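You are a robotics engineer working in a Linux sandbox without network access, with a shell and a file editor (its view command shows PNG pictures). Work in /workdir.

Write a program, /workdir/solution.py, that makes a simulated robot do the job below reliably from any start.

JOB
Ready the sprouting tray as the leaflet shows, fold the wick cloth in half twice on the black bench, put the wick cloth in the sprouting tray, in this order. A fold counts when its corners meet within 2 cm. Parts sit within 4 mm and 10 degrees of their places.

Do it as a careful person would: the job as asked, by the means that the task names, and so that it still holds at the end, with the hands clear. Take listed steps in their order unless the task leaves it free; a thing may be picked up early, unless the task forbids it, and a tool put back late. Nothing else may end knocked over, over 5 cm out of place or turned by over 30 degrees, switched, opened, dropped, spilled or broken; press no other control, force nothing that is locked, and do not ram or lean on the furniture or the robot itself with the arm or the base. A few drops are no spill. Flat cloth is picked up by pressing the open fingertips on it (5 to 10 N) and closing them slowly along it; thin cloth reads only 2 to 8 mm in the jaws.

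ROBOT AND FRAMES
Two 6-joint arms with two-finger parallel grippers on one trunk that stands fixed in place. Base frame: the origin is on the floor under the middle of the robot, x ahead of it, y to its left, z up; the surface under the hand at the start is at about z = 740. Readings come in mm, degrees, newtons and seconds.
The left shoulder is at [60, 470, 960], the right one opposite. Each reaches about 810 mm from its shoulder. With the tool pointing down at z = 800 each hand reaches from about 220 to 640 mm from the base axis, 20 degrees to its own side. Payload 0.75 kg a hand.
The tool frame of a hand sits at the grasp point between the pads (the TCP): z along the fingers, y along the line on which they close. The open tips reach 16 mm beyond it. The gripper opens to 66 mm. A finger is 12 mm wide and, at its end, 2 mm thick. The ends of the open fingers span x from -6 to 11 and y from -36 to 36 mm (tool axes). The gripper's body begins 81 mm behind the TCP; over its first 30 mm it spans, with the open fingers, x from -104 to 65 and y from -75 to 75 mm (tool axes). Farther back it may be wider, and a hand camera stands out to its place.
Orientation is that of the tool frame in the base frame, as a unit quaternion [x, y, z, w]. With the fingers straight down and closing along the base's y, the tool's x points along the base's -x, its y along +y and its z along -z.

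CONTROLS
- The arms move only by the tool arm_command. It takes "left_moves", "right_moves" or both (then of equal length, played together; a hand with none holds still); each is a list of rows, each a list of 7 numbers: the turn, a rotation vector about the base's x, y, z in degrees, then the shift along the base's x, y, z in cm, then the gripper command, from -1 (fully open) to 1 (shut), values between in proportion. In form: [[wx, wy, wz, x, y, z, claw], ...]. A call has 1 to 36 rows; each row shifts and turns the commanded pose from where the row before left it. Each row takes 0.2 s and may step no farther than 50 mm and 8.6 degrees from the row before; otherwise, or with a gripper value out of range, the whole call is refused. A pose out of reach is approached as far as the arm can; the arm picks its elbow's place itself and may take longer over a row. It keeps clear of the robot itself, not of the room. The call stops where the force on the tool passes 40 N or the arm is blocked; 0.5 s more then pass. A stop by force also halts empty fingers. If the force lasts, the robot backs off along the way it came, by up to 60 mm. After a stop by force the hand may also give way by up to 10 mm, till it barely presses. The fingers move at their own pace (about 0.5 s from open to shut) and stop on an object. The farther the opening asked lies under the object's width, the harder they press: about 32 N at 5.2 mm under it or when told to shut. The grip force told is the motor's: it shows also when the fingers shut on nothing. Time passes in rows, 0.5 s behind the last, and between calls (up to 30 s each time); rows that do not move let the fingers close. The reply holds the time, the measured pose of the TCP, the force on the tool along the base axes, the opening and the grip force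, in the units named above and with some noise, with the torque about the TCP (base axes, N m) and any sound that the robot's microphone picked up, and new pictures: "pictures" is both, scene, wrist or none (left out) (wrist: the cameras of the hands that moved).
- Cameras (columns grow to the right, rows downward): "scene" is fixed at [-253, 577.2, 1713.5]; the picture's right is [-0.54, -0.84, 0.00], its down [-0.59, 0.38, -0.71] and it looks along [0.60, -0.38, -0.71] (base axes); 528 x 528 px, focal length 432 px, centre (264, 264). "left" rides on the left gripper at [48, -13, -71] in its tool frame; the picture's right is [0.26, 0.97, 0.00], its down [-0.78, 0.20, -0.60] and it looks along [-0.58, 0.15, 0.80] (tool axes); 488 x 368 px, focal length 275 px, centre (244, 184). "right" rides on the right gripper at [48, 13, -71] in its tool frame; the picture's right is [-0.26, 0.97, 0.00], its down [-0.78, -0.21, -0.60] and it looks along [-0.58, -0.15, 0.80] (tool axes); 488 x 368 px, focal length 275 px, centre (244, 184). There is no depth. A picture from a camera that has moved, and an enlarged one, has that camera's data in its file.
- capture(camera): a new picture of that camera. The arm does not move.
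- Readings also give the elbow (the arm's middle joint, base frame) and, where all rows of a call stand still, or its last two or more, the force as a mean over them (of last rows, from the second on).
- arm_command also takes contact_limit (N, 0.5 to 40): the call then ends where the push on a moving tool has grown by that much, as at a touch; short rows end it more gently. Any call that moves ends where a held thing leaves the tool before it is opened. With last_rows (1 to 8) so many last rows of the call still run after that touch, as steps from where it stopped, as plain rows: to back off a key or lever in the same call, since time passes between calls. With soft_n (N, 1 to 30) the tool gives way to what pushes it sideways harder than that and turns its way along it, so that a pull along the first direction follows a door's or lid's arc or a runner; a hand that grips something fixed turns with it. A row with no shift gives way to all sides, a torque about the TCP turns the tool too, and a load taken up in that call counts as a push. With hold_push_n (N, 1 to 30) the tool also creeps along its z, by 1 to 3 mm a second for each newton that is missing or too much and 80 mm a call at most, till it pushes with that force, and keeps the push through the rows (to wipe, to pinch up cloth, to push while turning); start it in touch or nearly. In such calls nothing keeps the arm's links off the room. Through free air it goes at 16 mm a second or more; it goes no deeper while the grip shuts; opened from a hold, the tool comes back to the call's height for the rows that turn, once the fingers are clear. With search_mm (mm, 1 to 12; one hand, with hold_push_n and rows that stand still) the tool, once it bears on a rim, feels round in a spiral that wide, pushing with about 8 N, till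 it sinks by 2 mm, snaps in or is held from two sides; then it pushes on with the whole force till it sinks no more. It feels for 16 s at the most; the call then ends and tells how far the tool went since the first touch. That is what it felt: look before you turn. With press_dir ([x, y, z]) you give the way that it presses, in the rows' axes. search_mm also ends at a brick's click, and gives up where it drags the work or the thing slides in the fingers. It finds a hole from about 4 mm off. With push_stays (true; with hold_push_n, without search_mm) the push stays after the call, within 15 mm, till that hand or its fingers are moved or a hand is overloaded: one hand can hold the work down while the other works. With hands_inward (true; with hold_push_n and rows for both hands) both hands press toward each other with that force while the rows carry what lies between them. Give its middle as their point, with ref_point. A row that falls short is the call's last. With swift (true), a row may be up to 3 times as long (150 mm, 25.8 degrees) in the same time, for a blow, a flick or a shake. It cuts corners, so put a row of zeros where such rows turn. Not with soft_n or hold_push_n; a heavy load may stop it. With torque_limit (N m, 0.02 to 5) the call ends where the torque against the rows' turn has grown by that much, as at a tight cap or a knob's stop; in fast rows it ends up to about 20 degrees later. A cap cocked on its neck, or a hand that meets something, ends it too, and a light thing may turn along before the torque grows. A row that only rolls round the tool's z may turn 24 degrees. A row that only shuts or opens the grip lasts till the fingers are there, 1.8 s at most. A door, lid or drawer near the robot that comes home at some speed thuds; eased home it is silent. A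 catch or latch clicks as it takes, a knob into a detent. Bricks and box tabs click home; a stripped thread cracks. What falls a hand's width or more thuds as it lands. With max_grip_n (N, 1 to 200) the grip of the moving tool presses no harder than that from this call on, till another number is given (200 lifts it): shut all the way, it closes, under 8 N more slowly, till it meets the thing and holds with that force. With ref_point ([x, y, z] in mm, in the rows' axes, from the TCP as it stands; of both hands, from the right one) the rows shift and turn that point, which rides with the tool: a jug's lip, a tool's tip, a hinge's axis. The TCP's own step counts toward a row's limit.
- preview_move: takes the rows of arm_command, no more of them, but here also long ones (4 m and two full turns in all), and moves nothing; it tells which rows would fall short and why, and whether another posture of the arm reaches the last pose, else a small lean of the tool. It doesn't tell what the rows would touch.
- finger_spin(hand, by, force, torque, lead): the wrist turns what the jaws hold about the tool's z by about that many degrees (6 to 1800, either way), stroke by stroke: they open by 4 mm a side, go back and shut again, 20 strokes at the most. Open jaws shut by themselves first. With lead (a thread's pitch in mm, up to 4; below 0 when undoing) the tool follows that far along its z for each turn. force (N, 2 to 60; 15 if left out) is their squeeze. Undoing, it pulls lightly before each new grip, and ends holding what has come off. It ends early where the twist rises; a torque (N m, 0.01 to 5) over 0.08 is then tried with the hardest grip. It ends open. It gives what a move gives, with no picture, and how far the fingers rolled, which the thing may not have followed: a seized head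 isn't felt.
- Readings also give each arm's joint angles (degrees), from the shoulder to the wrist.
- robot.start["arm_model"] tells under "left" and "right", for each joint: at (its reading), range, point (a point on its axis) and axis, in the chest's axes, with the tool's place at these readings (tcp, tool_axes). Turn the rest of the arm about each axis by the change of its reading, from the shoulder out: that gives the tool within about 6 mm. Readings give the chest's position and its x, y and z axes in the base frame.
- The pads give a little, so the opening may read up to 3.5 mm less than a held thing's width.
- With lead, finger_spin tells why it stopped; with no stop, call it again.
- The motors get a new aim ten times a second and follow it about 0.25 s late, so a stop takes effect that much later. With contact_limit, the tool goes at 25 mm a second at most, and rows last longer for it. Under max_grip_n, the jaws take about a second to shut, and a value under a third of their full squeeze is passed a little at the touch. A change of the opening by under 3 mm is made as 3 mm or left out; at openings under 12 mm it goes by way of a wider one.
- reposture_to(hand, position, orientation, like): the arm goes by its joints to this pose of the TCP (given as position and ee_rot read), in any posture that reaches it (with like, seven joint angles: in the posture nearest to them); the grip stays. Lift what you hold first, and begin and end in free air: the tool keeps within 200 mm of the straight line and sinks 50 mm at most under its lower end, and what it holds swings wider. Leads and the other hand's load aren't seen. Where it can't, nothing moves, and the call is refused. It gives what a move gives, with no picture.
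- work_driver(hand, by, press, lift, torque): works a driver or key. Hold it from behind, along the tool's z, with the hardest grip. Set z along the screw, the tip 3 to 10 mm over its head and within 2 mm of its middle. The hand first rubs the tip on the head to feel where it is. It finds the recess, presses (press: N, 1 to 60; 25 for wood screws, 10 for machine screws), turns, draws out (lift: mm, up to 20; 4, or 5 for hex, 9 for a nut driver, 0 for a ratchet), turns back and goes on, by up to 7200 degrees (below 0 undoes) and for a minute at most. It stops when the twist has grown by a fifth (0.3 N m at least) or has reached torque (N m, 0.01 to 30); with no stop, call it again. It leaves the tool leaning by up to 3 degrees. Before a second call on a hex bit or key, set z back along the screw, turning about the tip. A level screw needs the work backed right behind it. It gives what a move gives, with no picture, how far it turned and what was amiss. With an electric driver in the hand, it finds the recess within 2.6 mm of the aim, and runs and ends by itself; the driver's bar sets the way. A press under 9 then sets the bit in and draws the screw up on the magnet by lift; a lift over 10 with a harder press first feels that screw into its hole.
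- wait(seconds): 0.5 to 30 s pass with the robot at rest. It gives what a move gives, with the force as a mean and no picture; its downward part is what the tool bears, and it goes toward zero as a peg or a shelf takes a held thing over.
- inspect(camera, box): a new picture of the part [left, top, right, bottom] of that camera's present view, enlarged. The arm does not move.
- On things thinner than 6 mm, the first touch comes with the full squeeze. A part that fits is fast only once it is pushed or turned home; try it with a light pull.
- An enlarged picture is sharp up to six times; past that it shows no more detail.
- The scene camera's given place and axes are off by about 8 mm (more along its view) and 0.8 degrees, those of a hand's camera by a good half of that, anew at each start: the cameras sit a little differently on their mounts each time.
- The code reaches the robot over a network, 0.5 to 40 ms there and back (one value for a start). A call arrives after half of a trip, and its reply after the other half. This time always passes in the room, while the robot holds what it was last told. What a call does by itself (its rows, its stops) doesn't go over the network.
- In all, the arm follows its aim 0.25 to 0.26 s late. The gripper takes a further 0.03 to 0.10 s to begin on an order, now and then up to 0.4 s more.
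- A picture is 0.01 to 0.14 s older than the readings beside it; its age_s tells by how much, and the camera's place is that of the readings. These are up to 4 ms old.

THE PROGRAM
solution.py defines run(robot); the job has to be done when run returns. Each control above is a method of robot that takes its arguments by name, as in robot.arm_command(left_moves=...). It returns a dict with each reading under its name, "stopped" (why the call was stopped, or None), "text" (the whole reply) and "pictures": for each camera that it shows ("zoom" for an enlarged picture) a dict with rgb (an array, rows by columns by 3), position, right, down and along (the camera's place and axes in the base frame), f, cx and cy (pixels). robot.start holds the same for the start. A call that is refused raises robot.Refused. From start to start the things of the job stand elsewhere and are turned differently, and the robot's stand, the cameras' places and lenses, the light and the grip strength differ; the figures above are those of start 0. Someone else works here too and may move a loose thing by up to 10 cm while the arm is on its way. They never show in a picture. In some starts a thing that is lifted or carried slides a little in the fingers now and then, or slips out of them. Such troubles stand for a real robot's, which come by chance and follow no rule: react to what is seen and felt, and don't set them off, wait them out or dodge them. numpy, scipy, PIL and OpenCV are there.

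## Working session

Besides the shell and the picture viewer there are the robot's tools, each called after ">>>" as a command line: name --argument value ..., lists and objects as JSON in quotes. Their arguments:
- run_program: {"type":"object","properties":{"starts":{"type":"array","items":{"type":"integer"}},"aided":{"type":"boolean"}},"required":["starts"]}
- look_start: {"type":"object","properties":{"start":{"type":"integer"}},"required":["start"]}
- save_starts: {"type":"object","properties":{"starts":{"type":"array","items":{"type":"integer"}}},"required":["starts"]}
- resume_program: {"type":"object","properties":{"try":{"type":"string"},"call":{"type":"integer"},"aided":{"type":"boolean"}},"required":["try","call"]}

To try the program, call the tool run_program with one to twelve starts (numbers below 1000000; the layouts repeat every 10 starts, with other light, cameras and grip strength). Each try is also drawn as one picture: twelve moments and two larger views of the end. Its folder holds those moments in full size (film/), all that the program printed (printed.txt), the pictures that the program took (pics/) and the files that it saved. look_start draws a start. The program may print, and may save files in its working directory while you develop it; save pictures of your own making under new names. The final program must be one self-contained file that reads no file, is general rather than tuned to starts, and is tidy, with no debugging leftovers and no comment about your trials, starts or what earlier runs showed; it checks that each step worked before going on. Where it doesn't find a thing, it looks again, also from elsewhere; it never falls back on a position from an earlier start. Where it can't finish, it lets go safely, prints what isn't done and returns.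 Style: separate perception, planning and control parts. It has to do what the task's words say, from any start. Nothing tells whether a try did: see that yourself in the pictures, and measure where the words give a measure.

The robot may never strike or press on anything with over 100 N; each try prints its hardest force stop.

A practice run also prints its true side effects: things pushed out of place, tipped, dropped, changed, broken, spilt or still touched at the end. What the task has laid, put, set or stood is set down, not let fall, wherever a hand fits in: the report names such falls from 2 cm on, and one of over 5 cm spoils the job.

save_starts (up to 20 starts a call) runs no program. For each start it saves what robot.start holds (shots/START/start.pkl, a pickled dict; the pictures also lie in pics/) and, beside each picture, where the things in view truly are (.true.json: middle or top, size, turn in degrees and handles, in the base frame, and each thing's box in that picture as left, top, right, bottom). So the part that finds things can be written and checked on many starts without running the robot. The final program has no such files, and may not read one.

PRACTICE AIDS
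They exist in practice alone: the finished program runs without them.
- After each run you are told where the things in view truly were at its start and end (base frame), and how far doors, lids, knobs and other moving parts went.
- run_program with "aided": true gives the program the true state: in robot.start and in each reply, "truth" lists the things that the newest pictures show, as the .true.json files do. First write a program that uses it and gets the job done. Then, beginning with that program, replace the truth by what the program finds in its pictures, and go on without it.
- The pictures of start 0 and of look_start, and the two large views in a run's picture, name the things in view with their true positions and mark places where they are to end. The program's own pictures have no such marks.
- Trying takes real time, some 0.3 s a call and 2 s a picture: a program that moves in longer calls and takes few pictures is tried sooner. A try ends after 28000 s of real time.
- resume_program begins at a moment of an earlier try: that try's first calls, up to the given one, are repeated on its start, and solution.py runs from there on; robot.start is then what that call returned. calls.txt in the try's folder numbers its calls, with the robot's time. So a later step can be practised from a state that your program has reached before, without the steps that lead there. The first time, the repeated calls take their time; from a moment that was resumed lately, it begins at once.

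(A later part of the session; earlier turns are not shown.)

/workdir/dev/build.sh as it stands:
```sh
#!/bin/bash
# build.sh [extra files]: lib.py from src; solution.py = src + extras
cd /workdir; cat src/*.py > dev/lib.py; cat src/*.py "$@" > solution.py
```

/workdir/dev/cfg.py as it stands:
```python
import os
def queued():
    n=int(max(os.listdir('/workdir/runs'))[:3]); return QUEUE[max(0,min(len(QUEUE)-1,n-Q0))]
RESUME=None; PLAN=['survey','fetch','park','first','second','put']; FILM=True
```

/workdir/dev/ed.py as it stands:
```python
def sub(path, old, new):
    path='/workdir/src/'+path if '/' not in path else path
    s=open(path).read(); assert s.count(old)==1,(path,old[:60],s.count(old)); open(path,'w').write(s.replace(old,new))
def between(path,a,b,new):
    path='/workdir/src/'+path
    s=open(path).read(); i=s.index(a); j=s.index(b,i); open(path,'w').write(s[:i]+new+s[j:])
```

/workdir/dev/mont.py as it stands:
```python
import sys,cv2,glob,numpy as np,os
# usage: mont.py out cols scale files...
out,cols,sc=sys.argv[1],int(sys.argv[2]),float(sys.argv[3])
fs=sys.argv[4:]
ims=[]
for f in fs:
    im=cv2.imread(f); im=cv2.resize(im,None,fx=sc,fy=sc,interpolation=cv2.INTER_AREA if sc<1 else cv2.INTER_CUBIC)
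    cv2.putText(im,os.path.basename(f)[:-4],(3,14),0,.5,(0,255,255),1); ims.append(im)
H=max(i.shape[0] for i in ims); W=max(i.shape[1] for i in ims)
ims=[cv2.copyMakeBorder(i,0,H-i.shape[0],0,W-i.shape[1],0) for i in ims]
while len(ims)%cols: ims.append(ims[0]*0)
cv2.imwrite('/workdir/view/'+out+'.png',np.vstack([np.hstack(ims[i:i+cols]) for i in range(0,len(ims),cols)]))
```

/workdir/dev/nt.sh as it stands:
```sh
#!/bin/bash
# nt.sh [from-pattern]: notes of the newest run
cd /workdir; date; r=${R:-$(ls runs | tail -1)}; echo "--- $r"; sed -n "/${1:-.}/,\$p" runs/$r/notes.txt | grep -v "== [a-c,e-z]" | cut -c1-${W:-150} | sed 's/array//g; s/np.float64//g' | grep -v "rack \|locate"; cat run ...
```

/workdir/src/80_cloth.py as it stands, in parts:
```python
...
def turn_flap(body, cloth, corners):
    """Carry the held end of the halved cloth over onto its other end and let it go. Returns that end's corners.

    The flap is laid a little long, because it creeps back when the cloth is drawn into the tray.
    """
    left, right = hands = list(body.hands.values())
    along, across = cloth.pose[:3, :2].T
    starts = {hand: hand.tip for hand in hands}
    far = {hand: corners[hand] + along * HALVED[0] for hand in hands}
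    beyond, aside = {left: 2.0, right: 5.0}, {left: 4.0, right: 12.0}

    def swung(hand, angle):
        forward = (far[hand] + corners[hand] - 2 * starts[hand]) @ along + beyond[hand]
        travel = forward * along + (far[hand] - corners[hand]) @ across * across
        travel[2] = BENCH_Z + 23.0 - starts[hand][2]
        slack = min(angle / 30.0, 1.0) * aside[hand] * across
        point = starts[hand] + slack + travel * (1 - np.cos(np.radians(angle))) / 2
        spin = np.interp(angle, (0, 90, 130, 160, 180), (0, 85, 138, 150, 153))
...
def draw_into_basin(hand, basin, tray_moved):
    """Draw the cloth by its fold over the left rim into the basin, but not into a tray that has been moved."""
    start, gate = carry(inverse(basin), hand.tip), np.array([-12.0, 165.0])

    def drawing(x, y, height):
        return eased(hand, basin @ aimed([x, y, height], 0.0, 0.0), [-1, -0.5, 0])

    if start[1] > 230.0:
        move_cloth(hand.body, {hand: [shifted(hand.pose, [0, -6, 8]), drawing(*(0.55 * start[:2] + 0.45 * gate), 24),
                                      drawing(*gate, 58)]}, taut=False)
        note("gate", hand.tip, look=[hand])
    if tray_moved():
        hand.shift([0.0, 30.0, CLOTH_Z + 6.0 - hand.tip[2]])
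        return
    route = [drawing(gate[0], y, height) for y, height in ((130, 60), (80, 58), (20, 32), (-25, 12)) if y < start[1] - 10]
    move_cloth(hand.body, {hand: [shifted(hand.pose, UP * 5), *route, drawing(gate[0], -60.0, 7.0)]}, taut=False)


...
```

```bash
cd /workdir && dev/nt.sh
```

```text
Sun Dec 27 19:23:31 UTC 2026
--- 094_start16
[2 4s]    TRUE [[325,147,741],[333,-156,741],[637,-153,741],[629,149,741]] top 742 open 1.00 spread 433
[19 25s] calibrated left 6 [ 0.  -0.5  0.7  3.7 -0.4 -0.7  0.2 -0.1] 2.05 [559.2 224.9 740. ]
[19 25s] calibrated right 6 [-0.1  0.3 -0.5 -2.6 -1.4  1.7  0.1 -0. ] 2.49 [ 647.7 -371.8  740. ]
[20 25s] == done survey {'left': ([ 0. , -0.5,  0.7,  3.7, -0.4, -0.7,  0.2, -0.1]), 'right': ([-0.1,  0.3, -0.5, -2.6, -1.4,  1.7,  0.1, -0
[33 47s]    TRUE [[325,147,741],[333,-155,741],[637,-153,741],[629,149,741]] top 742 open 1.00 spread 433
[37 55s] == done fetch 
[39 58s] new green 61472.00
[55 82s]    TRUE [[326,146,741],[333,-155,741],[637,-154,741],[629,149,741]] top 742 open 1.00 spread 432
[55 82s] aligned [-24.5  -1.6   2. ] [-24.3  -1.6   2.8] [1.6 1.4]
[56 82s] == done park 
[58 87s] bench edge 267.00
[61 90s] cloth [485.6 -10.1 741.5] 2.00 1.00
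[64 92s] cloth [485.6 -10.1 741.5] 2.00 1.00
[64 92s]   corner [328.4 136.5 741.5] [324.2 143.9 741.5]
[64 92s]   corner [632.2 147.2 741.5] [629.2 150.9 741.5]
[64 92s]   hem [476.8 141.7 741.5]
[64 92s]   corner [ 336.3 -159.1  741.5] [ 337.6 -156.8  741.5]
[64 92s]   corner [ 640.2 -153.8  741.5] [ 641.5 -151.5  741.5]
[64 92s]   hem [ 489.7 -160.1  741.5]
[67 96s] in place 1.00
[70 100s] down [ 0.9 -0.4  0.8] [1.1 0.  1.2]
[72 108s] pinched (([ 0.6, -0.5, -0.9]), 4.0) (([ 1. , -1.5, -2.2]), 1.9)
[73 114s] moved [ 2.1 -3.1  0.3  1.   0.4 -1.2] [-0.2  3.1 -9.2 -0.9  0.3  0.9]
[74 114s]    TRUE [[551,274,763],[649,-12,752],[667,-14,764],[558,267,775]] top 904 open 0.13 spread 310
[75 118s] moved [ 0.6 -1.8  5.6  0.2 -0.5 -0.9] [-4.   1.3 -2.7 -0.4  0.2  0.7]
[76 118s]    TRUE [[518,263,741],[622,-21,741],[625,-28,742],[522,257,741]] top 779 open 0.51 spread 310
[80 126s] pressed [-2.2  0.4 -2.8 -0.3  0.3  0.1] [ 1.3 -1.1 10.4]
[81 131s] swung [525.8 -80.3 748. ] [299.8   3.1 744.2] [294.6  -2.5 744.5] [-2.2  9.4 13. ]
[82 131s]    TRUE [[238,70,734],[539,48,741],[546,49,742],[246,72,737]] top 762 open 0.52 spread 309
[85 134s]    TRUE [[238,70,733],[539,48,741],[546,49,742],[246,72,736]] top 756 open 0.53 spread 309
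[85 134s] == done first 
[87 141s] folded [388.8  -8.9 741.5] -5.64 1.00
[87 141s]   far end -0.25
[87 141s] by length 20.53
[89 147s]   touch ((1.3933818226171297), (26.6)) ((-1.0480545014247582), (22.6))
[90 148s]   touch ((1.2915085091306082), (11.4)) ((-1.0925457390306974), (13.0))
[92 150s]   overhang left [239.3  73.3 741.5] 267.50 [285.5  70.3 741.5] 28.20
[93 150s]   overhang right [243.2 -73.  741.5] 269.50 [287.5 -68.2 741.5] 26.31
[94 150s]    text: left hand would fall short: row 1 (row 1: the arm would meet the robot's body; short by 23.0 mm and 1.0 degrees; no clear posture r
[95 150s]    text: left hand would fall short: row 1 (row 1: the arm would meet the robot's body; short by 19.0 mm and 1.0 degrees; no clear posture r
[96 150s]    text: left hand would fall short: row 1 (row 1: the arm would meet the robot's body; short by 14.0 mm and 1.0 degrees; no clear posture r
[97 150s]    text: left hand would fall short: row 1 (row 1: the arm would meet the robot's body; short by 6.0 mm and 1.0 degrees; no clear posture re
[98 150s]   lean 36.00 -8.00
[99 150s]   lean 42.00 3.00
[103 155s] at [-9.3  1.3 -1.7] [-2.1 -1.3 -0.7]
[105 156s]    TRUE [[237,69,742],[539,48,741],[546,49,742],[245,71,744]] top 759 open 0.52 spread 310
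[106 156s] half [-9.3 10.9 -2.3] [ -0.7 -10.6   1.2]
[108 158s]    TRUE [[241,63,745],[539,48,741],[546,49,742],[247,67,750]] top 756 open 0.52 spread 305
[109 158s] in [-4.2  3.4  0.4] [ 0.4 -4.3 -1.3]
[111 159s]    TRUE [[241,57,749],[534,51,741],[543,51,741],[246,60,756]] top 759 open 0.51 spread 302
[112 159s] closed (([245.7,  47.6, 739.8]), 1.7) (([255.5, -49.8, 740.9]), 2.1)
[114 170s] moved [-2.  -2.5 -7.3  1.2  0.7 -0.7] [-1.   4.3 -5.6 -2.6  0.6  0.2]
[115 170s]    TRUE [[479,29,848],[522,56,741],[530,58,741],[467,44,846]] top 859 open 0.28 spread 65
[115 170s]   corner [537.8  40.8 741.5] [531.   59.8 741.5]
[116 170s]    TRUE [[480,28,848],[522,56,741],[530,58,741],[467,44,846]] top 859 open 0.28 spread 65
[116 170s]   corner [534.9 -78.7 741.5] [558.6 -87.4 741.5]
[117 173s] moved [-3.  -4.1 -5.2  1.   0.5 -0.3] [-7.9 10.9 -5.4 -2.7  1.3  0.8]
[118 173s]    TRUE [[523,43,769],[522,56,740],[530,58,742],[508,56,767]] top 777 open 0.27 spread 22
[119 173s] landed (([519.6,  38.7, 757.6]), ([522.7,  42.6, 763. ])) (([548. , -44.9, 757. ]), ([556.3, -55.4, 763. ]))
[121 174s]    TRUE [[525,46,769],[522,56,741],[530,58,742],[514,59,766]] top 774 open 0.27 spread 17
[122 174s] opened [522.2  41.9 755.3] [560.1 -56.1 757.6]
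[124 176s]    TRUE [[529,69,748],[522,57,741],[529,60,741],[528,70,744]] top 774 open 0.28 spread 14
[125 176s] backed [519.2  68.6 768.4] [559.7 -83.1 771.3]
[127 178s] == done second 
[129 185s] folded [483.4 -26.2 741.5] 16.79 0.93
[130 185s] new green 0.00
[130 185s] laid [ 41.3 357.9] 4.94
[132 188s] in place 1.00
[132 188s]   fold [413.4 -59.9 741.5]
[134 192s] down [-0.  -0.3  1.5]
[136 199s] pinched (([ 4.2, -2.5, -3.2]), 3.4)
[137 199s]    TRUE [[512,63,747],[508,50,741],[515,53,741],[514,64,744]] top 765 open 0.26 spread 15
[137 199s] held [417.6 -62.5 740.3]
[138 207s] moved [-0.8  1.5 -2.   0.2  2.4 -0.6]
[139 207s]    TRUE [[361,-137,747],[377,-144,741],[375,-136,741],[363,-135,744]] top 816 open 0.23 spread 17
[139 207s] gate [ 469.4 -224.3  800.2]
[140 207s] new green 0.00
[141 211s] moved [-3.3  1.6  2.3  0.5  0.3  0.8]
[145 221s]    TRUE [[400,-325,747],[418,-331,745],[417,-323,746],[404,-322,747]] top 773 open 0.27 spread 19
[145 221s] folded [ 490.5 -390.8  741.5] 100.15 0.80
[146 221s] new green 0.00
[146 221s] laid [-26.7  -0.4] 88.30
[147 221s] == done put 
011_left 012_right 014_left 015_right 018_left 019_right 022_left 023_right 024_zoom 027_left 029_left 040_left 044_right 045_zoom 048_scene 050_left 053_left 055_left 068_left 069_zoom 071_left 074_left 075_right 077_left 078_right 081_left 082_right 092_zoom 094_zoom 102_zoom 105_zoom 108_right 114_left 115_right 124_left 125_right 127_left 128_right 131_left 132_right 134_left 135_right 139_left 140_right 142_left 143_right 145_left 146_right 149_left 150_right 152_zoom 154_right 155_scene 157_right 163_right 165_right 166_scene 172_right 173_scene 174_zoom 
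```

```bash
cd /workdir && cd runs/094_start16/pics && python3 /workdir/dev/mont.py a 4 0.95 108_right.png 114_left.png 134_left.png 135_right.png 139_left.png 140_right.png 142_left.png 143_right.png 149_left.png 150_right.png 154_right.png 157_right.png 163_right.png 165_right.png 172_right.png 152_zoom.png
```

```text
(no output)
```

View /workdir/view/a.png

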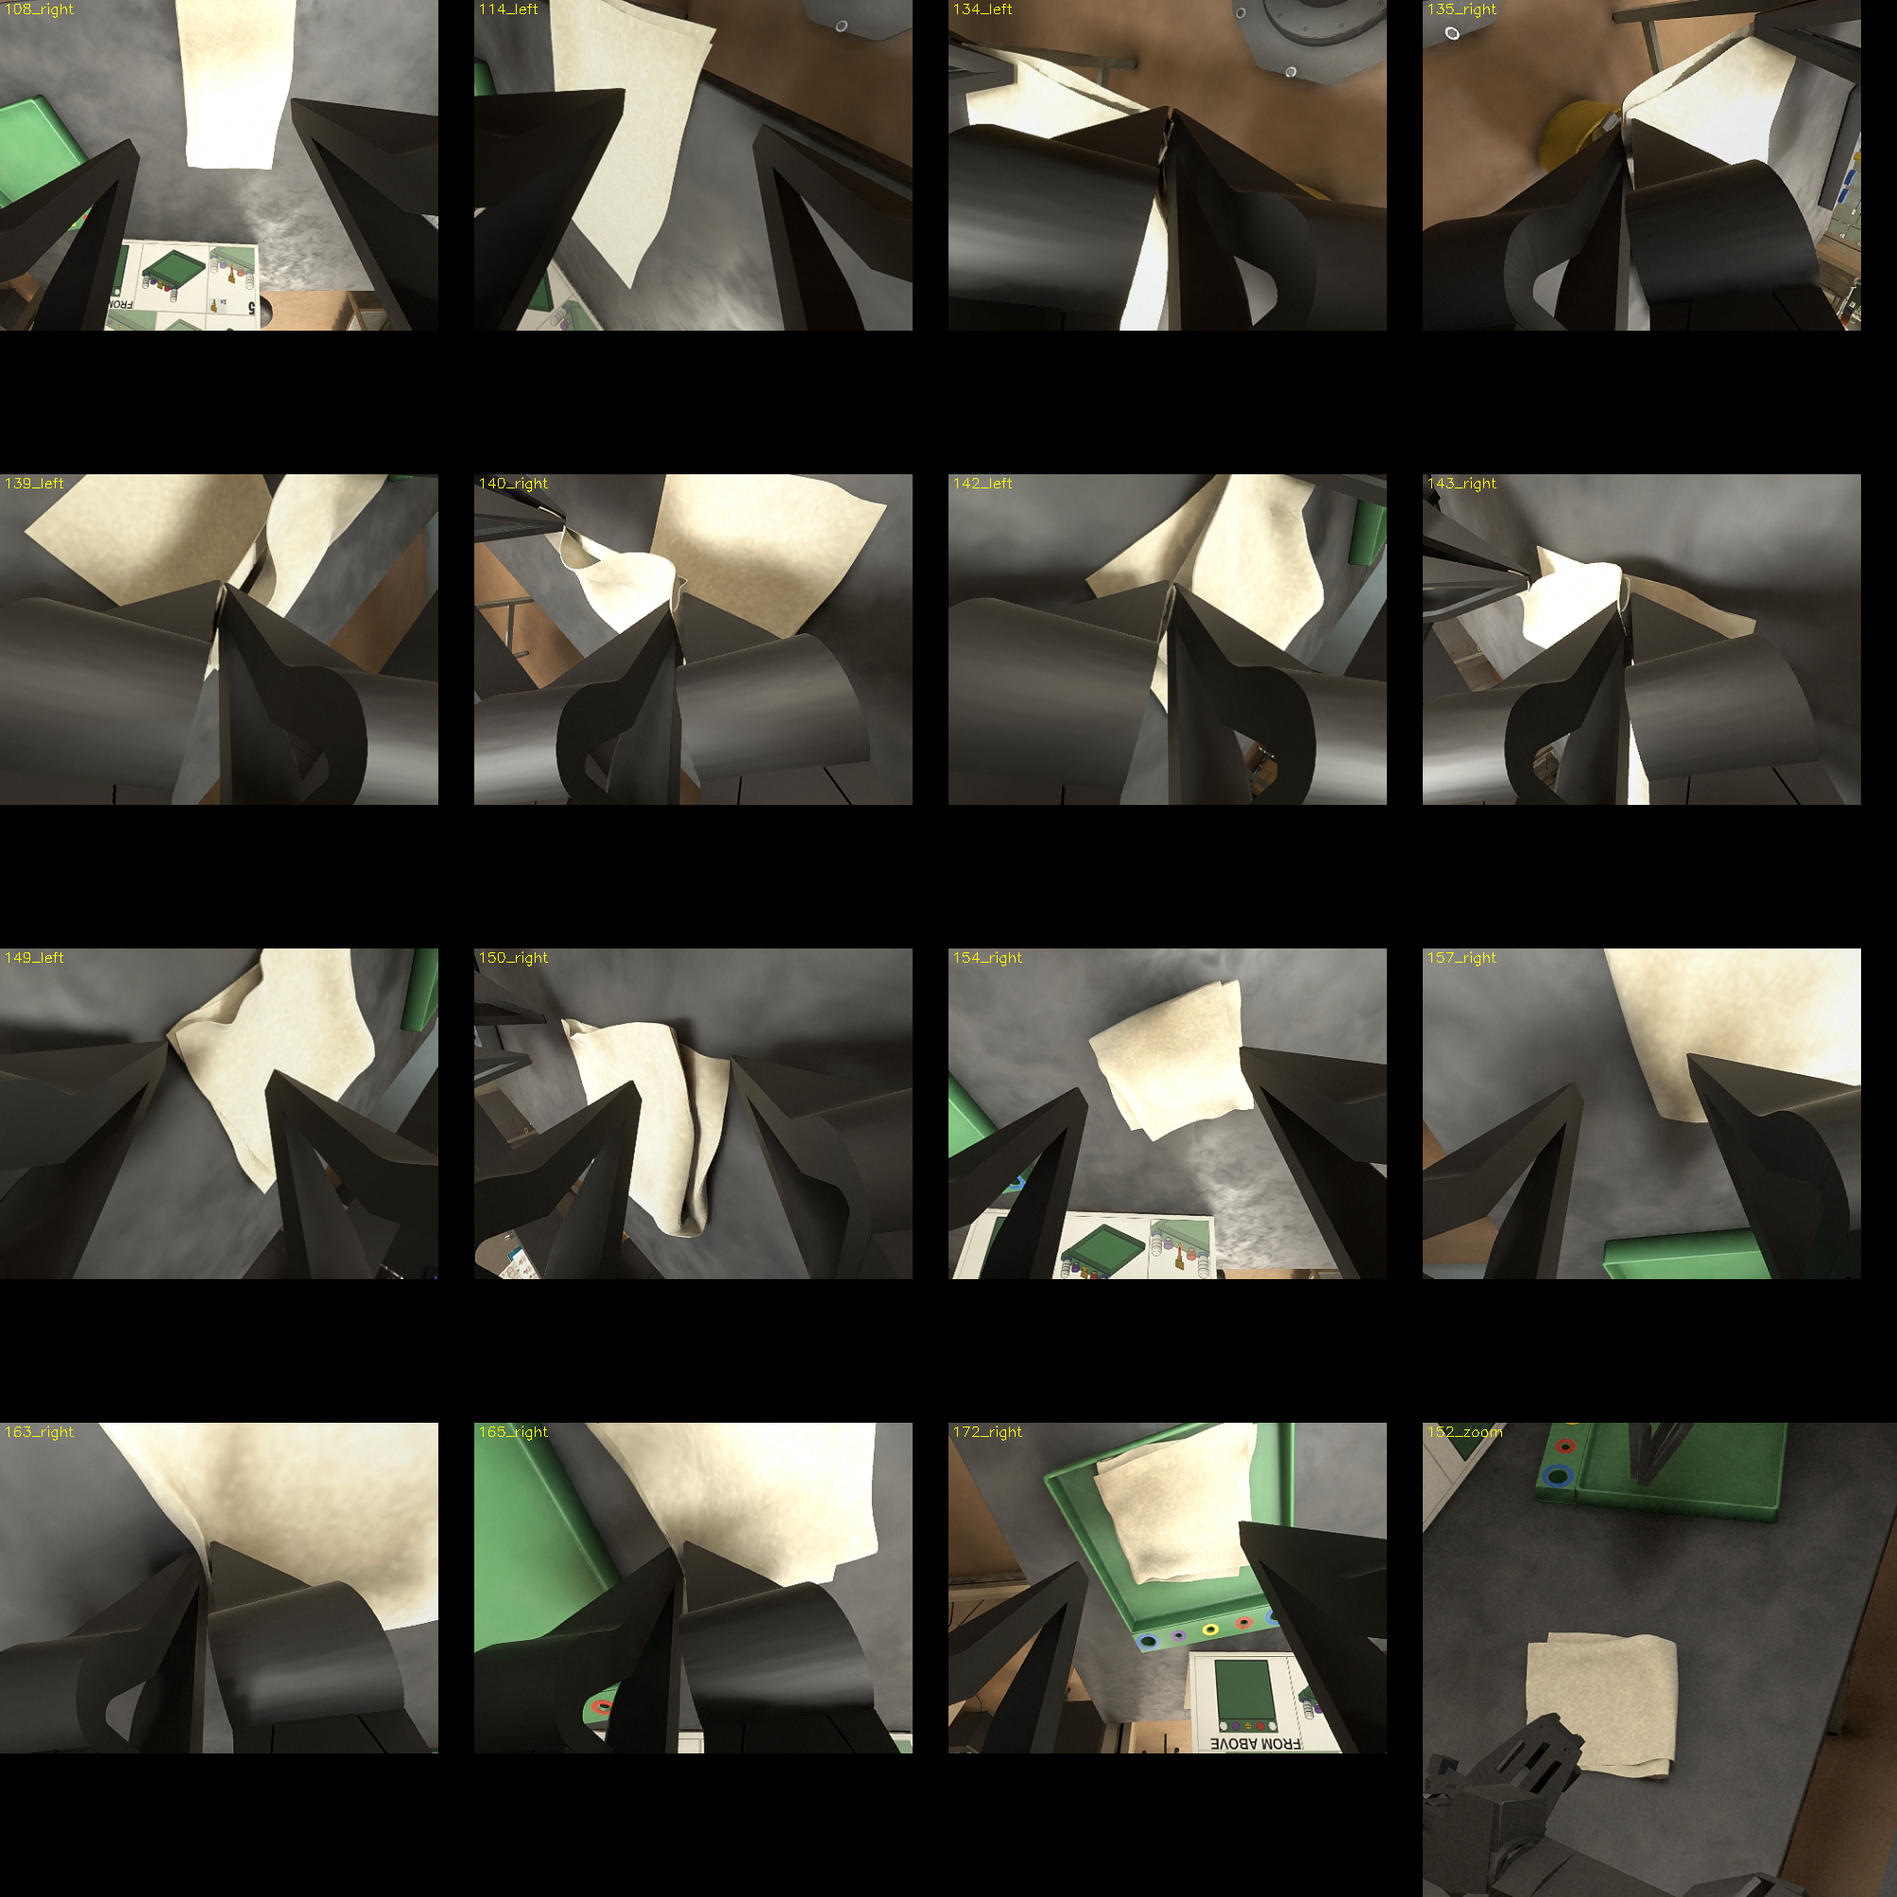

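```bash
cd /workdir && for r in 073_start17 078_start17 079_start17 080_start17; do echo "--- $r"; grep "overhang\|closed\|corner \|landed\|opened\|moved" runs/$r/notes.txt | cut -c1-150 | sed 's/array//g' | head -14; grep -h "aside = \|aside=" runs/$r/solution.py | head -2; done
```

```text
--- 073_start17
[66 114s] closed (([-7.6, 12.7, -0.2]), 1.8) (([-13.8, -14.5,  -1.8]), 1.5)
[68 125s] moved [-2.4 -2.1 -9.4  1.7  1.3 -0.5] [-2.5  4.  -8.1 -2.5  0.7  1. ]
[70 125s]   far corner [543.7 129.  741.5] [539.9 129.8 741.5]
[70 125s]   far corner [538.3 -13.6 741.5] [540.7 -15.8 741.5]
[71 128s] moved [-2.  -1.7 -0.9  0.7 -0.1  0.1] [-3.  -0.8 -0.5 -0.3 -0.2 -0.6]
[73 128s] landed (([524. , 111.2, 763.4]), ([525.9, 112.8, 764.5])) (([530.9,  -0.7, 763.9]), ([533.7,   0.2, 764.5]))
[76 130s] opened [524.2 111.6 762.9] [531.8  -0.5 763.5]
--- 078_start17
[67 113s] closed (([258. , 108. , 743.9]), 2.0) (([247.7,  11.3, 743.4]), 2.0)
[69 125s] moved [-5.1 -7.6 -7.   1.8  1.6 -1.3] [-8.7  8.5 -4.8 -2.   0.3  1.5]
[71 125s]   far corner [543.7 129.  741.5] [540.3 131.8 741.5]
[71 125s]   far corner [538.3 -13.6 741.5] [540.9 -16.1 741.5]
[72 127s] moved [-5.8 -8.6 -0.8  0.3 -0.2 -0.4] [-7.8  7.6 -0.3  0.1  0.4  0.3]
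[74 127s]   far corner [540.3 131.8 741.5] None
[74 127s]   corner [540.3 131.8 741.5] [531.9 136.1 741.5]
[74 127s]   far corner [540.9 -16.1 741.5] [541.1 -16.  741.5]
[75 129s] moved [-1.3 -7.   4.6 -0.1  0.1 -0.2] [-7.9 11.9  2.8  0.2 -0.2  0.7]
[77 129s] landed (([514.2, 109.1, 769.2]), ([515.6, 116.1, 764.5])) (([521.7,  16. , 767.4]), ([529.7,   4. , 764.5]))
[80 130s] opened [513.  108.5 769.1] [521.7  17.6 768.2]
[89 146s]   corner [545.6 -12.2 741.5] [544.3 -16.5 741.5]
[102 172s]   overhang right [ 244.5 -171.5  741.5] 266.00 [ 284.  -171.5  741.5] 21.48
[112 182s] closed (([ 261.8, -142.3,  750.9]), 2.4)
--- 079_start17
[67 118s] closed (([261.7, 112.5, 748.4]), 2.2) (([250.1,  12.2, 745.2]), 2.0)
[69 129s] moved [ -2.9  -0.4 -10.    1.4   1.5  -0.4] [-5.7  3.5 -6.9 -2.1  0.3  0.8]
[71 129s]   far corner [543.7 129.  741.5] [538.1 132.  741.5]
[71 129s]   far corner [538.3 -13.6 741.5] [529.9 -13.6 741.5]
[72 132s] moved [-2.2 -1.1 -2.5  0.5 -0.1 -0. ] [-0.4 -0.4 -1.3 -0.1  0.  -0.4]
[74 132s]   far corner [538.1 132.  741.5] None
[74 132s]   corner [538.1 132.  741.5] [529.  140.4 741.5]
[74 132s]   far corner [529.9 -13.6 741.5] [531.  -15.1 741.5]
[75 133s] moved [ 1.1 -0.8  3.7  0.1 -0.4  0.6] [ 0.   0.4  0.7 -0.4  0.1 -0.3]
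[77 133s] landed (([508.3, 105.2, 771.1]), ([507. , 106. , 767.4])) (([515.2,  13. , 764.9]), ([515.2,  12.7, 764.2]))
[80 135s] opened [507.8 105.2 771. ] [515.4  12.7 764.1]
[87 149s]   corner [525.6 -11.7 741.5] [540.4 -18.1 741.5]
--- 080_start17
[67 118s] closed (([261.6, 113.2, 747. ]), 2.2) (([245.6,  11.7, 744.3]), 1.8)
[69 129s] moved [-5.2 -0.1 -9.3  1.6  1.  -0.5] [-4.8  3.8 -5.1 -2.1  1.1  1.2]
[71 129s]   far corner [543.7 129.  741.5] [534.5 130.  741.5]
[71 129s]   far corner [538.3 -13.6 741.5] [532.1 -16.1 741.5]
[72 131s] moved [-2.1 -2.4 -2.4  0.   0.   0.1] [-1.5 -1.6 -2.1 -0.4 -0.2 -0.5]
[74 131s]   far corner [534.5 130.  741.5] None
[74 131s]   corner [534.5 130.  741.5] [525.6 142.2 741.5]
[74 131s]   far corner [532.1 -16.1 741.5] [536.2 -16.2 741.5]
[75 133s] moved [ 2.1 -0.2  3.6  0.1 -0.3  0.6] [ 1.2  1.6  1.8 -0.1  0.2 -0.6]
[77 133s] landed (([502. , 101.5, 759.6]), ([499.7, 101.7, 756. ])) (([522.1,   8.7, 757.8]), ([520.8,   7.1, 756. ]))
[80 139s] opened [501.6 101.7 758.9] [522.5   8.6 757.4]
[87 153s]   corner [535.8  -7.8 741.5] [539.6 -11.6 741.5]
[99 178s]   overhang right [ 269.  -162.7  741.5] 266.50 [ 284.5 -160.3  741.5] -2.49
[107 191s]   overhang right [ 234.5 -171.2  741.5] 266.00 [ 284.  -161.5  741.5] 31.51
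```

```bash
cd /workdir/dev && python3 - <<'E'
from ed import *
p='80_cloth.py'
sub(p,'{left: 4.0, right: 12.0}','{left: -3.0, right: 12.0}')
sub(p,'np.array([-12.0, 165.0])','np.array([6.0, 165.0])')
E
cd ..; dev/build.sh dev/debug.py dev/cfg.py
```

```text
(no output)
```

>>> run_program --starts '[9]' --aided true

```text
start 9: the program ran to its end; ended at 222 s after 145 calls; force stops 0; side effects: none; picture: runs/095_start9/film.png
truly, at the start (base frame, mm): sprouting tray middle [493.0, -405.0, 753.0], turned -69.0 degrees; dial thermometer middle [522.0, 253.0, 769.0], turned -105.0 degrees; name stake middle [615.0, 228.0, 774.0], turned -105.0 degrees; moisture meter middle [569.0, 240.0, 769.0], turned -105.0 degrees; wick cloth middle [486.0, -56.0, 740.0], its own corners [[325.0, 97.0, 741.0], [333.0, -206.0, 741.0], [637.0, -203.0, 741.0], [629.0, 99.0, 741.0]], 100% lying open; sprouting tray top [473.0, -413.0, 744.0], turned -69.0 degrees
truly, at the end (base frame, mm): sprouting tray middle [493.0, -405.0, 753.0], turned -69.0 degrees; drip feeder middle [611.0, 304.0, 789.0], turned -89.0 degrees; dial thermometer middle [419.0, 302.0, 769.0], turned -89.0 degrees; name stake middle [515.0, 303.0, 774.0], turned -89.0 degrees; moisture meter middle [467.0, 302.0, 769.0], turned -89.0 degrees; drip feeder middle [563.0, 303.0, 789.0], turned -89.0 degrees; wick cloth middle [464.0, -412.0, 748.0], its own corners [[370.0, -364.0, 748.0], [379.0, -372.0, 745.0], [376.0, -368.0, 745.0], [377.0, -358.0, 748.0]], 26% lying open; black bench top [615.0, -95.0, 740.0], turned -90.0 degrees; sprouting tray top [473.0, -413.0, 744.0], turned -69.0 degrees; socket block middle [515.0, 303.0, 753.0], turned -89.0 degrees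; leaflet middle [774.0, -319.0, 873.0], turned -91.0 degrees
```

```bash
cd /workdir && dev/nt.sh
```

```text
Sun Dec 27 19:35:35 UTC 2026
--- 095_start9
[2 4s]    TRUE [[325,97,741],[333,-206,741],[637,-203,741],[629,99,741]] top 742 open 1.00 spread 433
[19 23s] calibrated left 6 [-0.  -0.6  0.2  1.3 -1.6  3.6  0.5  0.2] 1.67 [617.5 223.9 740. ]
[19 23s] calibrated right 6 [-0.1 -0.   0.1 -3.7 -0.8 -1.3  0.   0. ] 2.94 [ 599.7 -381.2  740. ]
[20 23s] == done survey {'left': ([-0. , -0.6,  0.2,  1.3, -1.6,  3.6,  0.5,  0.2]), 'right': ([-0.1, -0. ,  0.1, -3.7, -0.8, -1.3,  0. ,  0
[34 45s]    TRUE [[325,97,741],[333,-205,741],[637,-203,741],[629,99,741]] top 742 open 1.00 spread 433
[38 52s] == done fetch 
[40 56s] new green 55936.00
[56 82s]    TRUE [[325,96,741],[333,-205,741],[637,-203,741],[628,99,741]] top 742 open 1.00 spread 432
[56 82s] aligned [-9.6 12.   1. ] [-9.  11.5  0.6] [-0.3  1.6]
[57 82s] == done park 
[59 86s] bench edge 268.00
[62 90s] cloth [482.8 -62.1 741.5] 1.00 1.00
[62 90s]   corner [326.4  89.9 741.5] [322.   93.3 741.5]
[62 90s]   corner [630.4  89.9 741.5] [628.6  92.9 741.5]
[62 90s]   hem [475.3  87.5 741.5]
[62 90s]   corner [ 333.5 -209.5  741.5] [ 333.1 -207.   741.5]
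[62 90s]   corner [ 637.4 -204.2  741.5] [ 637.8 -202.1  741.5]
[62 90s]   hem [ 485.5 -210.7  741.5]
[65 95s] in place 1.00
[68 100s] down [-1.1 -0.7 -0.1] [-0.3 -2.2 -0.3]
[70 109s] pinched (([ 0.2, -3.1, -0.7]), 5.5) (([ 1.2, -0.7, -1.1]), 1.8)
[71 115s] moved [ 3.6 -2.6  2.1  1.  -0.  -1.1] [ 0.8  3.8 -9.1 -0.2  0.7  0.7]
[72 115s]    TRUE [[538,262,761],[650,-19,752],[665,-22,762],[552,258,775]] top 904 open 0.13 spread 311
[73 119s] moved [ 3.2 -1.3  6.1  0.6 -0.7 -0.9] [-1.8  0.8 -2.3 -0.   0.1  0.7]
[74 119s]    TRUE [[516,252,741],[620,-33,741],[625,-38,742],[520,246,741]] top 778 open 0.52 spread 310
[78 126s] pressed [-2.1  0.5 -2.  -0.1  0.2 -0. ] [-1.6  0.5  9.9]
[79 132s] swung [521.1 -88.1 749.7] [303.8  -7.4 743.9] [295.6 -15.  744.5] [-3.5 10.5 13. ]
[80 132s]    TRUE [[240,64,737],[541,43,741],[547,44,742],[247,65,739]] top 763 open 0.51 spread 308
[83 135s]    TRUE [[239,62,735],[540,45,741],[547,47,742],[246,64,738]] top 755 open 0.53 spread 308
[83 135s] == done first 
[85 142s] folded [392.  -18.2 741.5] -5.00 1.00
[85 142s]   far end -2.17
[85 142s] by length 21.20
[87 148s]   touch ((2.808521102120494), (22.5)) ((0.26186606957207914), (22.8))
[88 149s]   touch ((2.755100845912011), (8.2)) ((0.24769848560754326), (12.5))
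[90 151s]   overhang left [238.5  61.1 741.5] 266.00 [284.   59.6 741.5] 27.54
[91 151s]   overhang right [243.1 -81.7 741.5] 266.00 [284.  -76.7 741.5] 22.93
[92 151s]    text: left hand would fall short: row 1 (row 1: the arm would meet the robot's body; short by 15.0 mm and 1.0 degrees; no clear posture r
[93 151s]    text: left hand would fall short: row 1 (row 1: the arm would meet the robot's body; short by 7.0 mm and 0.0 degrees; no clear posture re
[94 151s]   lean 42.00 -3.00
[95 151s]   lean 42.00 3.00
[99 157s] at [-8.8  0.1 -2.1] [-4.8 -1.5 -2.2]
[101 158s]    TRUE [[238,61,745],[540,45,741],[547,47,742],[246,63,747]] top 758 open 0.53 spread 309
[102 158s] half [-8.9  8.  -1.1] [ -4.3 -11.1  -1.1]
[104 160s]    TRUE [[241,58,746],[540,45,741],[547,47,742],[247,61,749]] top 757 open 0.52 spread 306
[105 160s] in [-3.1  3.2 -2. ] [-0.1 -4.2 -2.3]
[107 161s]    TRUE [[242,52,750],[536,47,741],[544,48,741],[247,55,756]] top 762 open 0.51 spread 302
[108 161s] closed (([247. ,  36.2, 738.1]), 1.8) (([256.4, -58.4, 743.3]), 2.0)
[110 172s] moved [-3.2 -2.1 -6.9  2.4  0.8 -0.3] [-3.6  3.5 -4.7 -2.3  0.3  0.7]
[111 172s]    TRUE [[480,22,854],[530,50,741],[538,52,741],[469,35,853]] top 861 open 0.26 spread 71
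[111 172s]   corner [537.3  33.5 741.5] [536.5  46.4 741.5]
[112 172s]   corner [541.2 -89.9 741.5] [543.2 -99.3 741.5]
[113 175s] moved [-4.8 -3.3 -5.9  2.7  0.9 -0.8] [-8.   6.1 -6.2 -2.   0.7  0.8]
[114 175s]    TRUE [[529,33,774],[530,50,741],[538,52,742],[515,44,773]] top 777 open 0.26 spread 24
[115 175s] landed (([520.7,  18.9, 756.5]), ([525.8,  21.7, 763. ])) (([531. , -61.6, 756.3]), ([539.2, -67.4, 763. ]))
[117 176s]    TRUE [[538,39,768],[530,51,741],[538,53,742],[525,45,767]] top 773 open 0.26 spread 15
[118 176s] opened [524.6  21.3 756.7] [535.6 -67.4 754.4]
[120 178s]    TRUE [[544,38,753],[535,42,741],[543,43,742],[529,46,743]] top 773 open 0.26 spread 17
[121 178s] backed [520.6  47.4 771. ] [531.6 -95.3 768.5]
[123 180s] == done second 
[125 187s] folded [472.8 -31.3 741.5] -0.00 0.96
[126 187s] new green 0.00
[126 187s] laid [137.  356.7] -21.25
[128 191s] in place 0.83
[128 191s]   fold [397.  -43.3 741.5]
[131 195s] down [ 0.7 -1.  -0.2]
[133 202s] pinched (([ 4.7, -2.4, -1.7]), 5.9)
[134 202s]    TRUE [[534,38,750],[526,39,741],[534,40,742],[521,43,742]] top 767 open 0.25 spread 14
[134 202s] held [401.9 -45.9 741.8]
[136 212s] moved [-0.7  4.1  3.9 -0.5  3.1 -0.1]
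[137 212s]    TRUE [[309,-173,742],[316,-186,741],[312,-179,742],[312,-186,743]] top 821 open 0.20 spread 15
[137 212s] gate [ 418.6 -253.5  806.1]
[138 212s] new green 0.00
[139 216s] moved [-0.5  2.2 -0.7  0.4  0.3  0.1]
[143 222s]    TRUE [[370,-364,748],[379,-372,745],[376,-368,745],[377,-358,748]] top 772 open 0.26 spread 14
[143 222s] folded [ 475.4 -410.8  741.5] 111.38 0.88
[144 222s] new green 0.00
[144 222s] laid [1.9 2.1] 90.13
[145 222s] == done put 
007_left 008_right 011_left 012_right 014_left 015_right 018_left 019_right 021_left 022_right 023_zoom 026_left 028_left 041_left 045_right 046_zoom 048_scene 050_left 053_left 055_left 068_left 069_zoom 071_left 074_left 075_right 078_left 079_right 089_zoom 091_zoom 099_zoom 102_zoom 105_right 111_left 112_right 119_left 120_right 122_left 123_right 126_left 127_right 129_left 130_right 134_left 135_right 137_left 138_right 140_left 141_right 144_left 145_right 147_zoom 149_right 150_scene 152_right 159_right 162_right 163_scene 168_right 169_scene 170_zoom 
```

```bash
cd /workdir; cat dev/cfg.py; cat dev/build.sh; wc -l src/*.py; ls; cat src/90_run.py
```

```text
import os
def queued():
    n=int(max(os.listdir('/workdir/runs'))[:3]); return QUEUE[max(0,min(len(QUEUE)-1,n-Q0))]
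RESUME=None; PLAN=['survey','fetch','park','first','second','put']; FILM=True
#!/bin/bash
# build.sh [extra files]: lib.py from src; solution.py = src + extras
cd /workdir; cat src/*.py > dev/lib.py; cat src/*.py "$@" > solution.py
  109 src/00_geometry.py
  137 src/10_model.py
  328 src/20_vision.py
  201 src/30_things.py
  135 src/40_cloth.py
  230 src/50_control.py
   85 src/60_plan.py
  329 src/70_parts.py
  458 src/80_cloth.py
   96 src/90_run.py
 2108 total
dev
pics
runs
shots
solution.py
src
start0
view
# ============================================================================
# The job: its steps in their order
# ============================================================================

def note(*words, look=()): pass
class Job:
    def __init__(self, robot):
        self.body = Body(robot)
        self.left, self.right = self.body.hands["left"], self.body.hands["right"]
        self.tray, self.rack = empty_tray(), full_rack()
        self.cloth = Cloth(level_frame([480.0, -50.0, CLOTH_Z], 0.0), OPEN)
        self.rack_home = self.mismatch = self.bench_edge = self.watch = None

    def steps(self):
        return [("find the tray and its parts", self.survey),
                ("bring the socket block within reach", self.fetch_rack),
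                ("seat the right drip feeder", lambda: self.fit(3, 4, 0.0)),
                ("seat the left drip feeder", lambda: self.fit(4, 0, 0.0)),
                ("seat the dial thermometer", lambda: self.fit(0, 1, 42.0)),
                ("seat the moisture meter", lambda: self.fit(1, 3, -42.0)),
                ("seat the name stake", lambda: self.fit(2, 2, 0.0)),
                ("make room for folding", self.park_rack),
                ("fold the wick cloth once", self.fold_once),
                ("fold the wick cloth again", self.fold_again),
                ("put the wick cloth in the tray", self.put_away),
                ("put the socket block back", self.return_rack)]

    def survey(self):
        start = self.body.robot.start
        for hand in self.body.hands.values():
            hand.model.mount, _ = find_camera_mount(start["pictures"][hand.side], stated_tool(start, hand.side),
                                                    hand.opening)
        calibrate(self.body, {self.left: self.rack, self.right: self.tray})

    def fetch_rack(self):
        self.rack_home = move_rack(self.left, self.rack, level_frame([400.0, -38.0, BENCH_Z], 0.0))
        self.left.move(*over(self.left, rest_pose(self.left)))
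        by_left = self.rack.pose[:3, 3]
        self.mismatch = by_left - search(self.right, self.rack).pose[:3, 3]

    def fit(self, slot, socket, turn):
        fit_part(self.right, self.rack, self.rack.sockets[slot], self.tray, self.tray.sockets[socket], turn)

    def fold_side(self):
        """The y of the halved cloth's left side that leaves the right hand room beside the tray's parts."""
        feeder = (self.tray.pose @ self.tray.sockets[0].seat)[1, 3]
        return float(np.clip(feeder + 190.0 + HALVED[1], 45.0, 90.0))

    def park_rack(self):
        self.right.move(*over(self.right, rest_pose(self.right)))
        self.watch = Watch(self.body, self.tray)
        by_right = self.rack.pose[:3, 3]
        by_left = move_rack(self.left, self.rack, level_frame([520.0, self.fold_side() + 255.0, BENCH_Z], 0.0))[:3, 3]
        left_change, right_change = align_arms(self.body, by_right, (self.mismatch, by_left - by_right))
        self.rack.pose, self.rack_home = left_change @ self.rack.pose, left_change @ self.rack_home
        self.tray.pose = right_change @ self.tray.pose

    def fold_once(self):
        self.bench_edge = find_bench_edge(self.left)
        note("bench edge", self.bench_edge)
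        self.cloth = fold_first(self.body, self.cloth, (self.bench_edge - OVERHANG, self.fold_side()))

    def fold_again(self):
        self.cloth = fold_second(self.body, self.cloth, self.bench_edge, self.fold_side())

    def put_away(self):
        put_in_tray(self.body, self.cloth, self.tray, self.watch)

    def return_rack(self):
        self.right.move(*over(self.right, rest_pose(self.right)))
        move_rack(self.left, self.rack, self.rack_home)

    def clear_hands(self):
        """Set down what is still held, and take the hands away."""
        hands = list(self.body.hands.values())
        for hand in hands:
            hand.load = 0.0
            if hand.aperture == SHUT and hand.opening >= HOLDS_CLOTH:
                hand.shift(UP * min(BENCH_Z + 12.0 - hand.tip[2], 0.0), SLOW, contact_limit=12.0)
        holding = {hand: min(hand.opening + 16.0, FULL_OPENING) for hand in hands if hand.aperture == SHUT}
        if holding:
            self.body.set_openings(holding, 2)
        self.body.move({hand: [raised(hand, hand.pose, TRAVEL_Z)] for hand in hands})


def run(robot):
    job = Job(robot)
    steps = job.steps()
    try:
        while steps:
            steps[0][1]()
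            steps.pop(0)
    except (Trouble, robot.Refused) as trouble:
        print(f"Stopped: {trouble}.\nNot done: {'; '.join(name for name, _ in steps)}.")
    finally:
        job.clear_hands()
```

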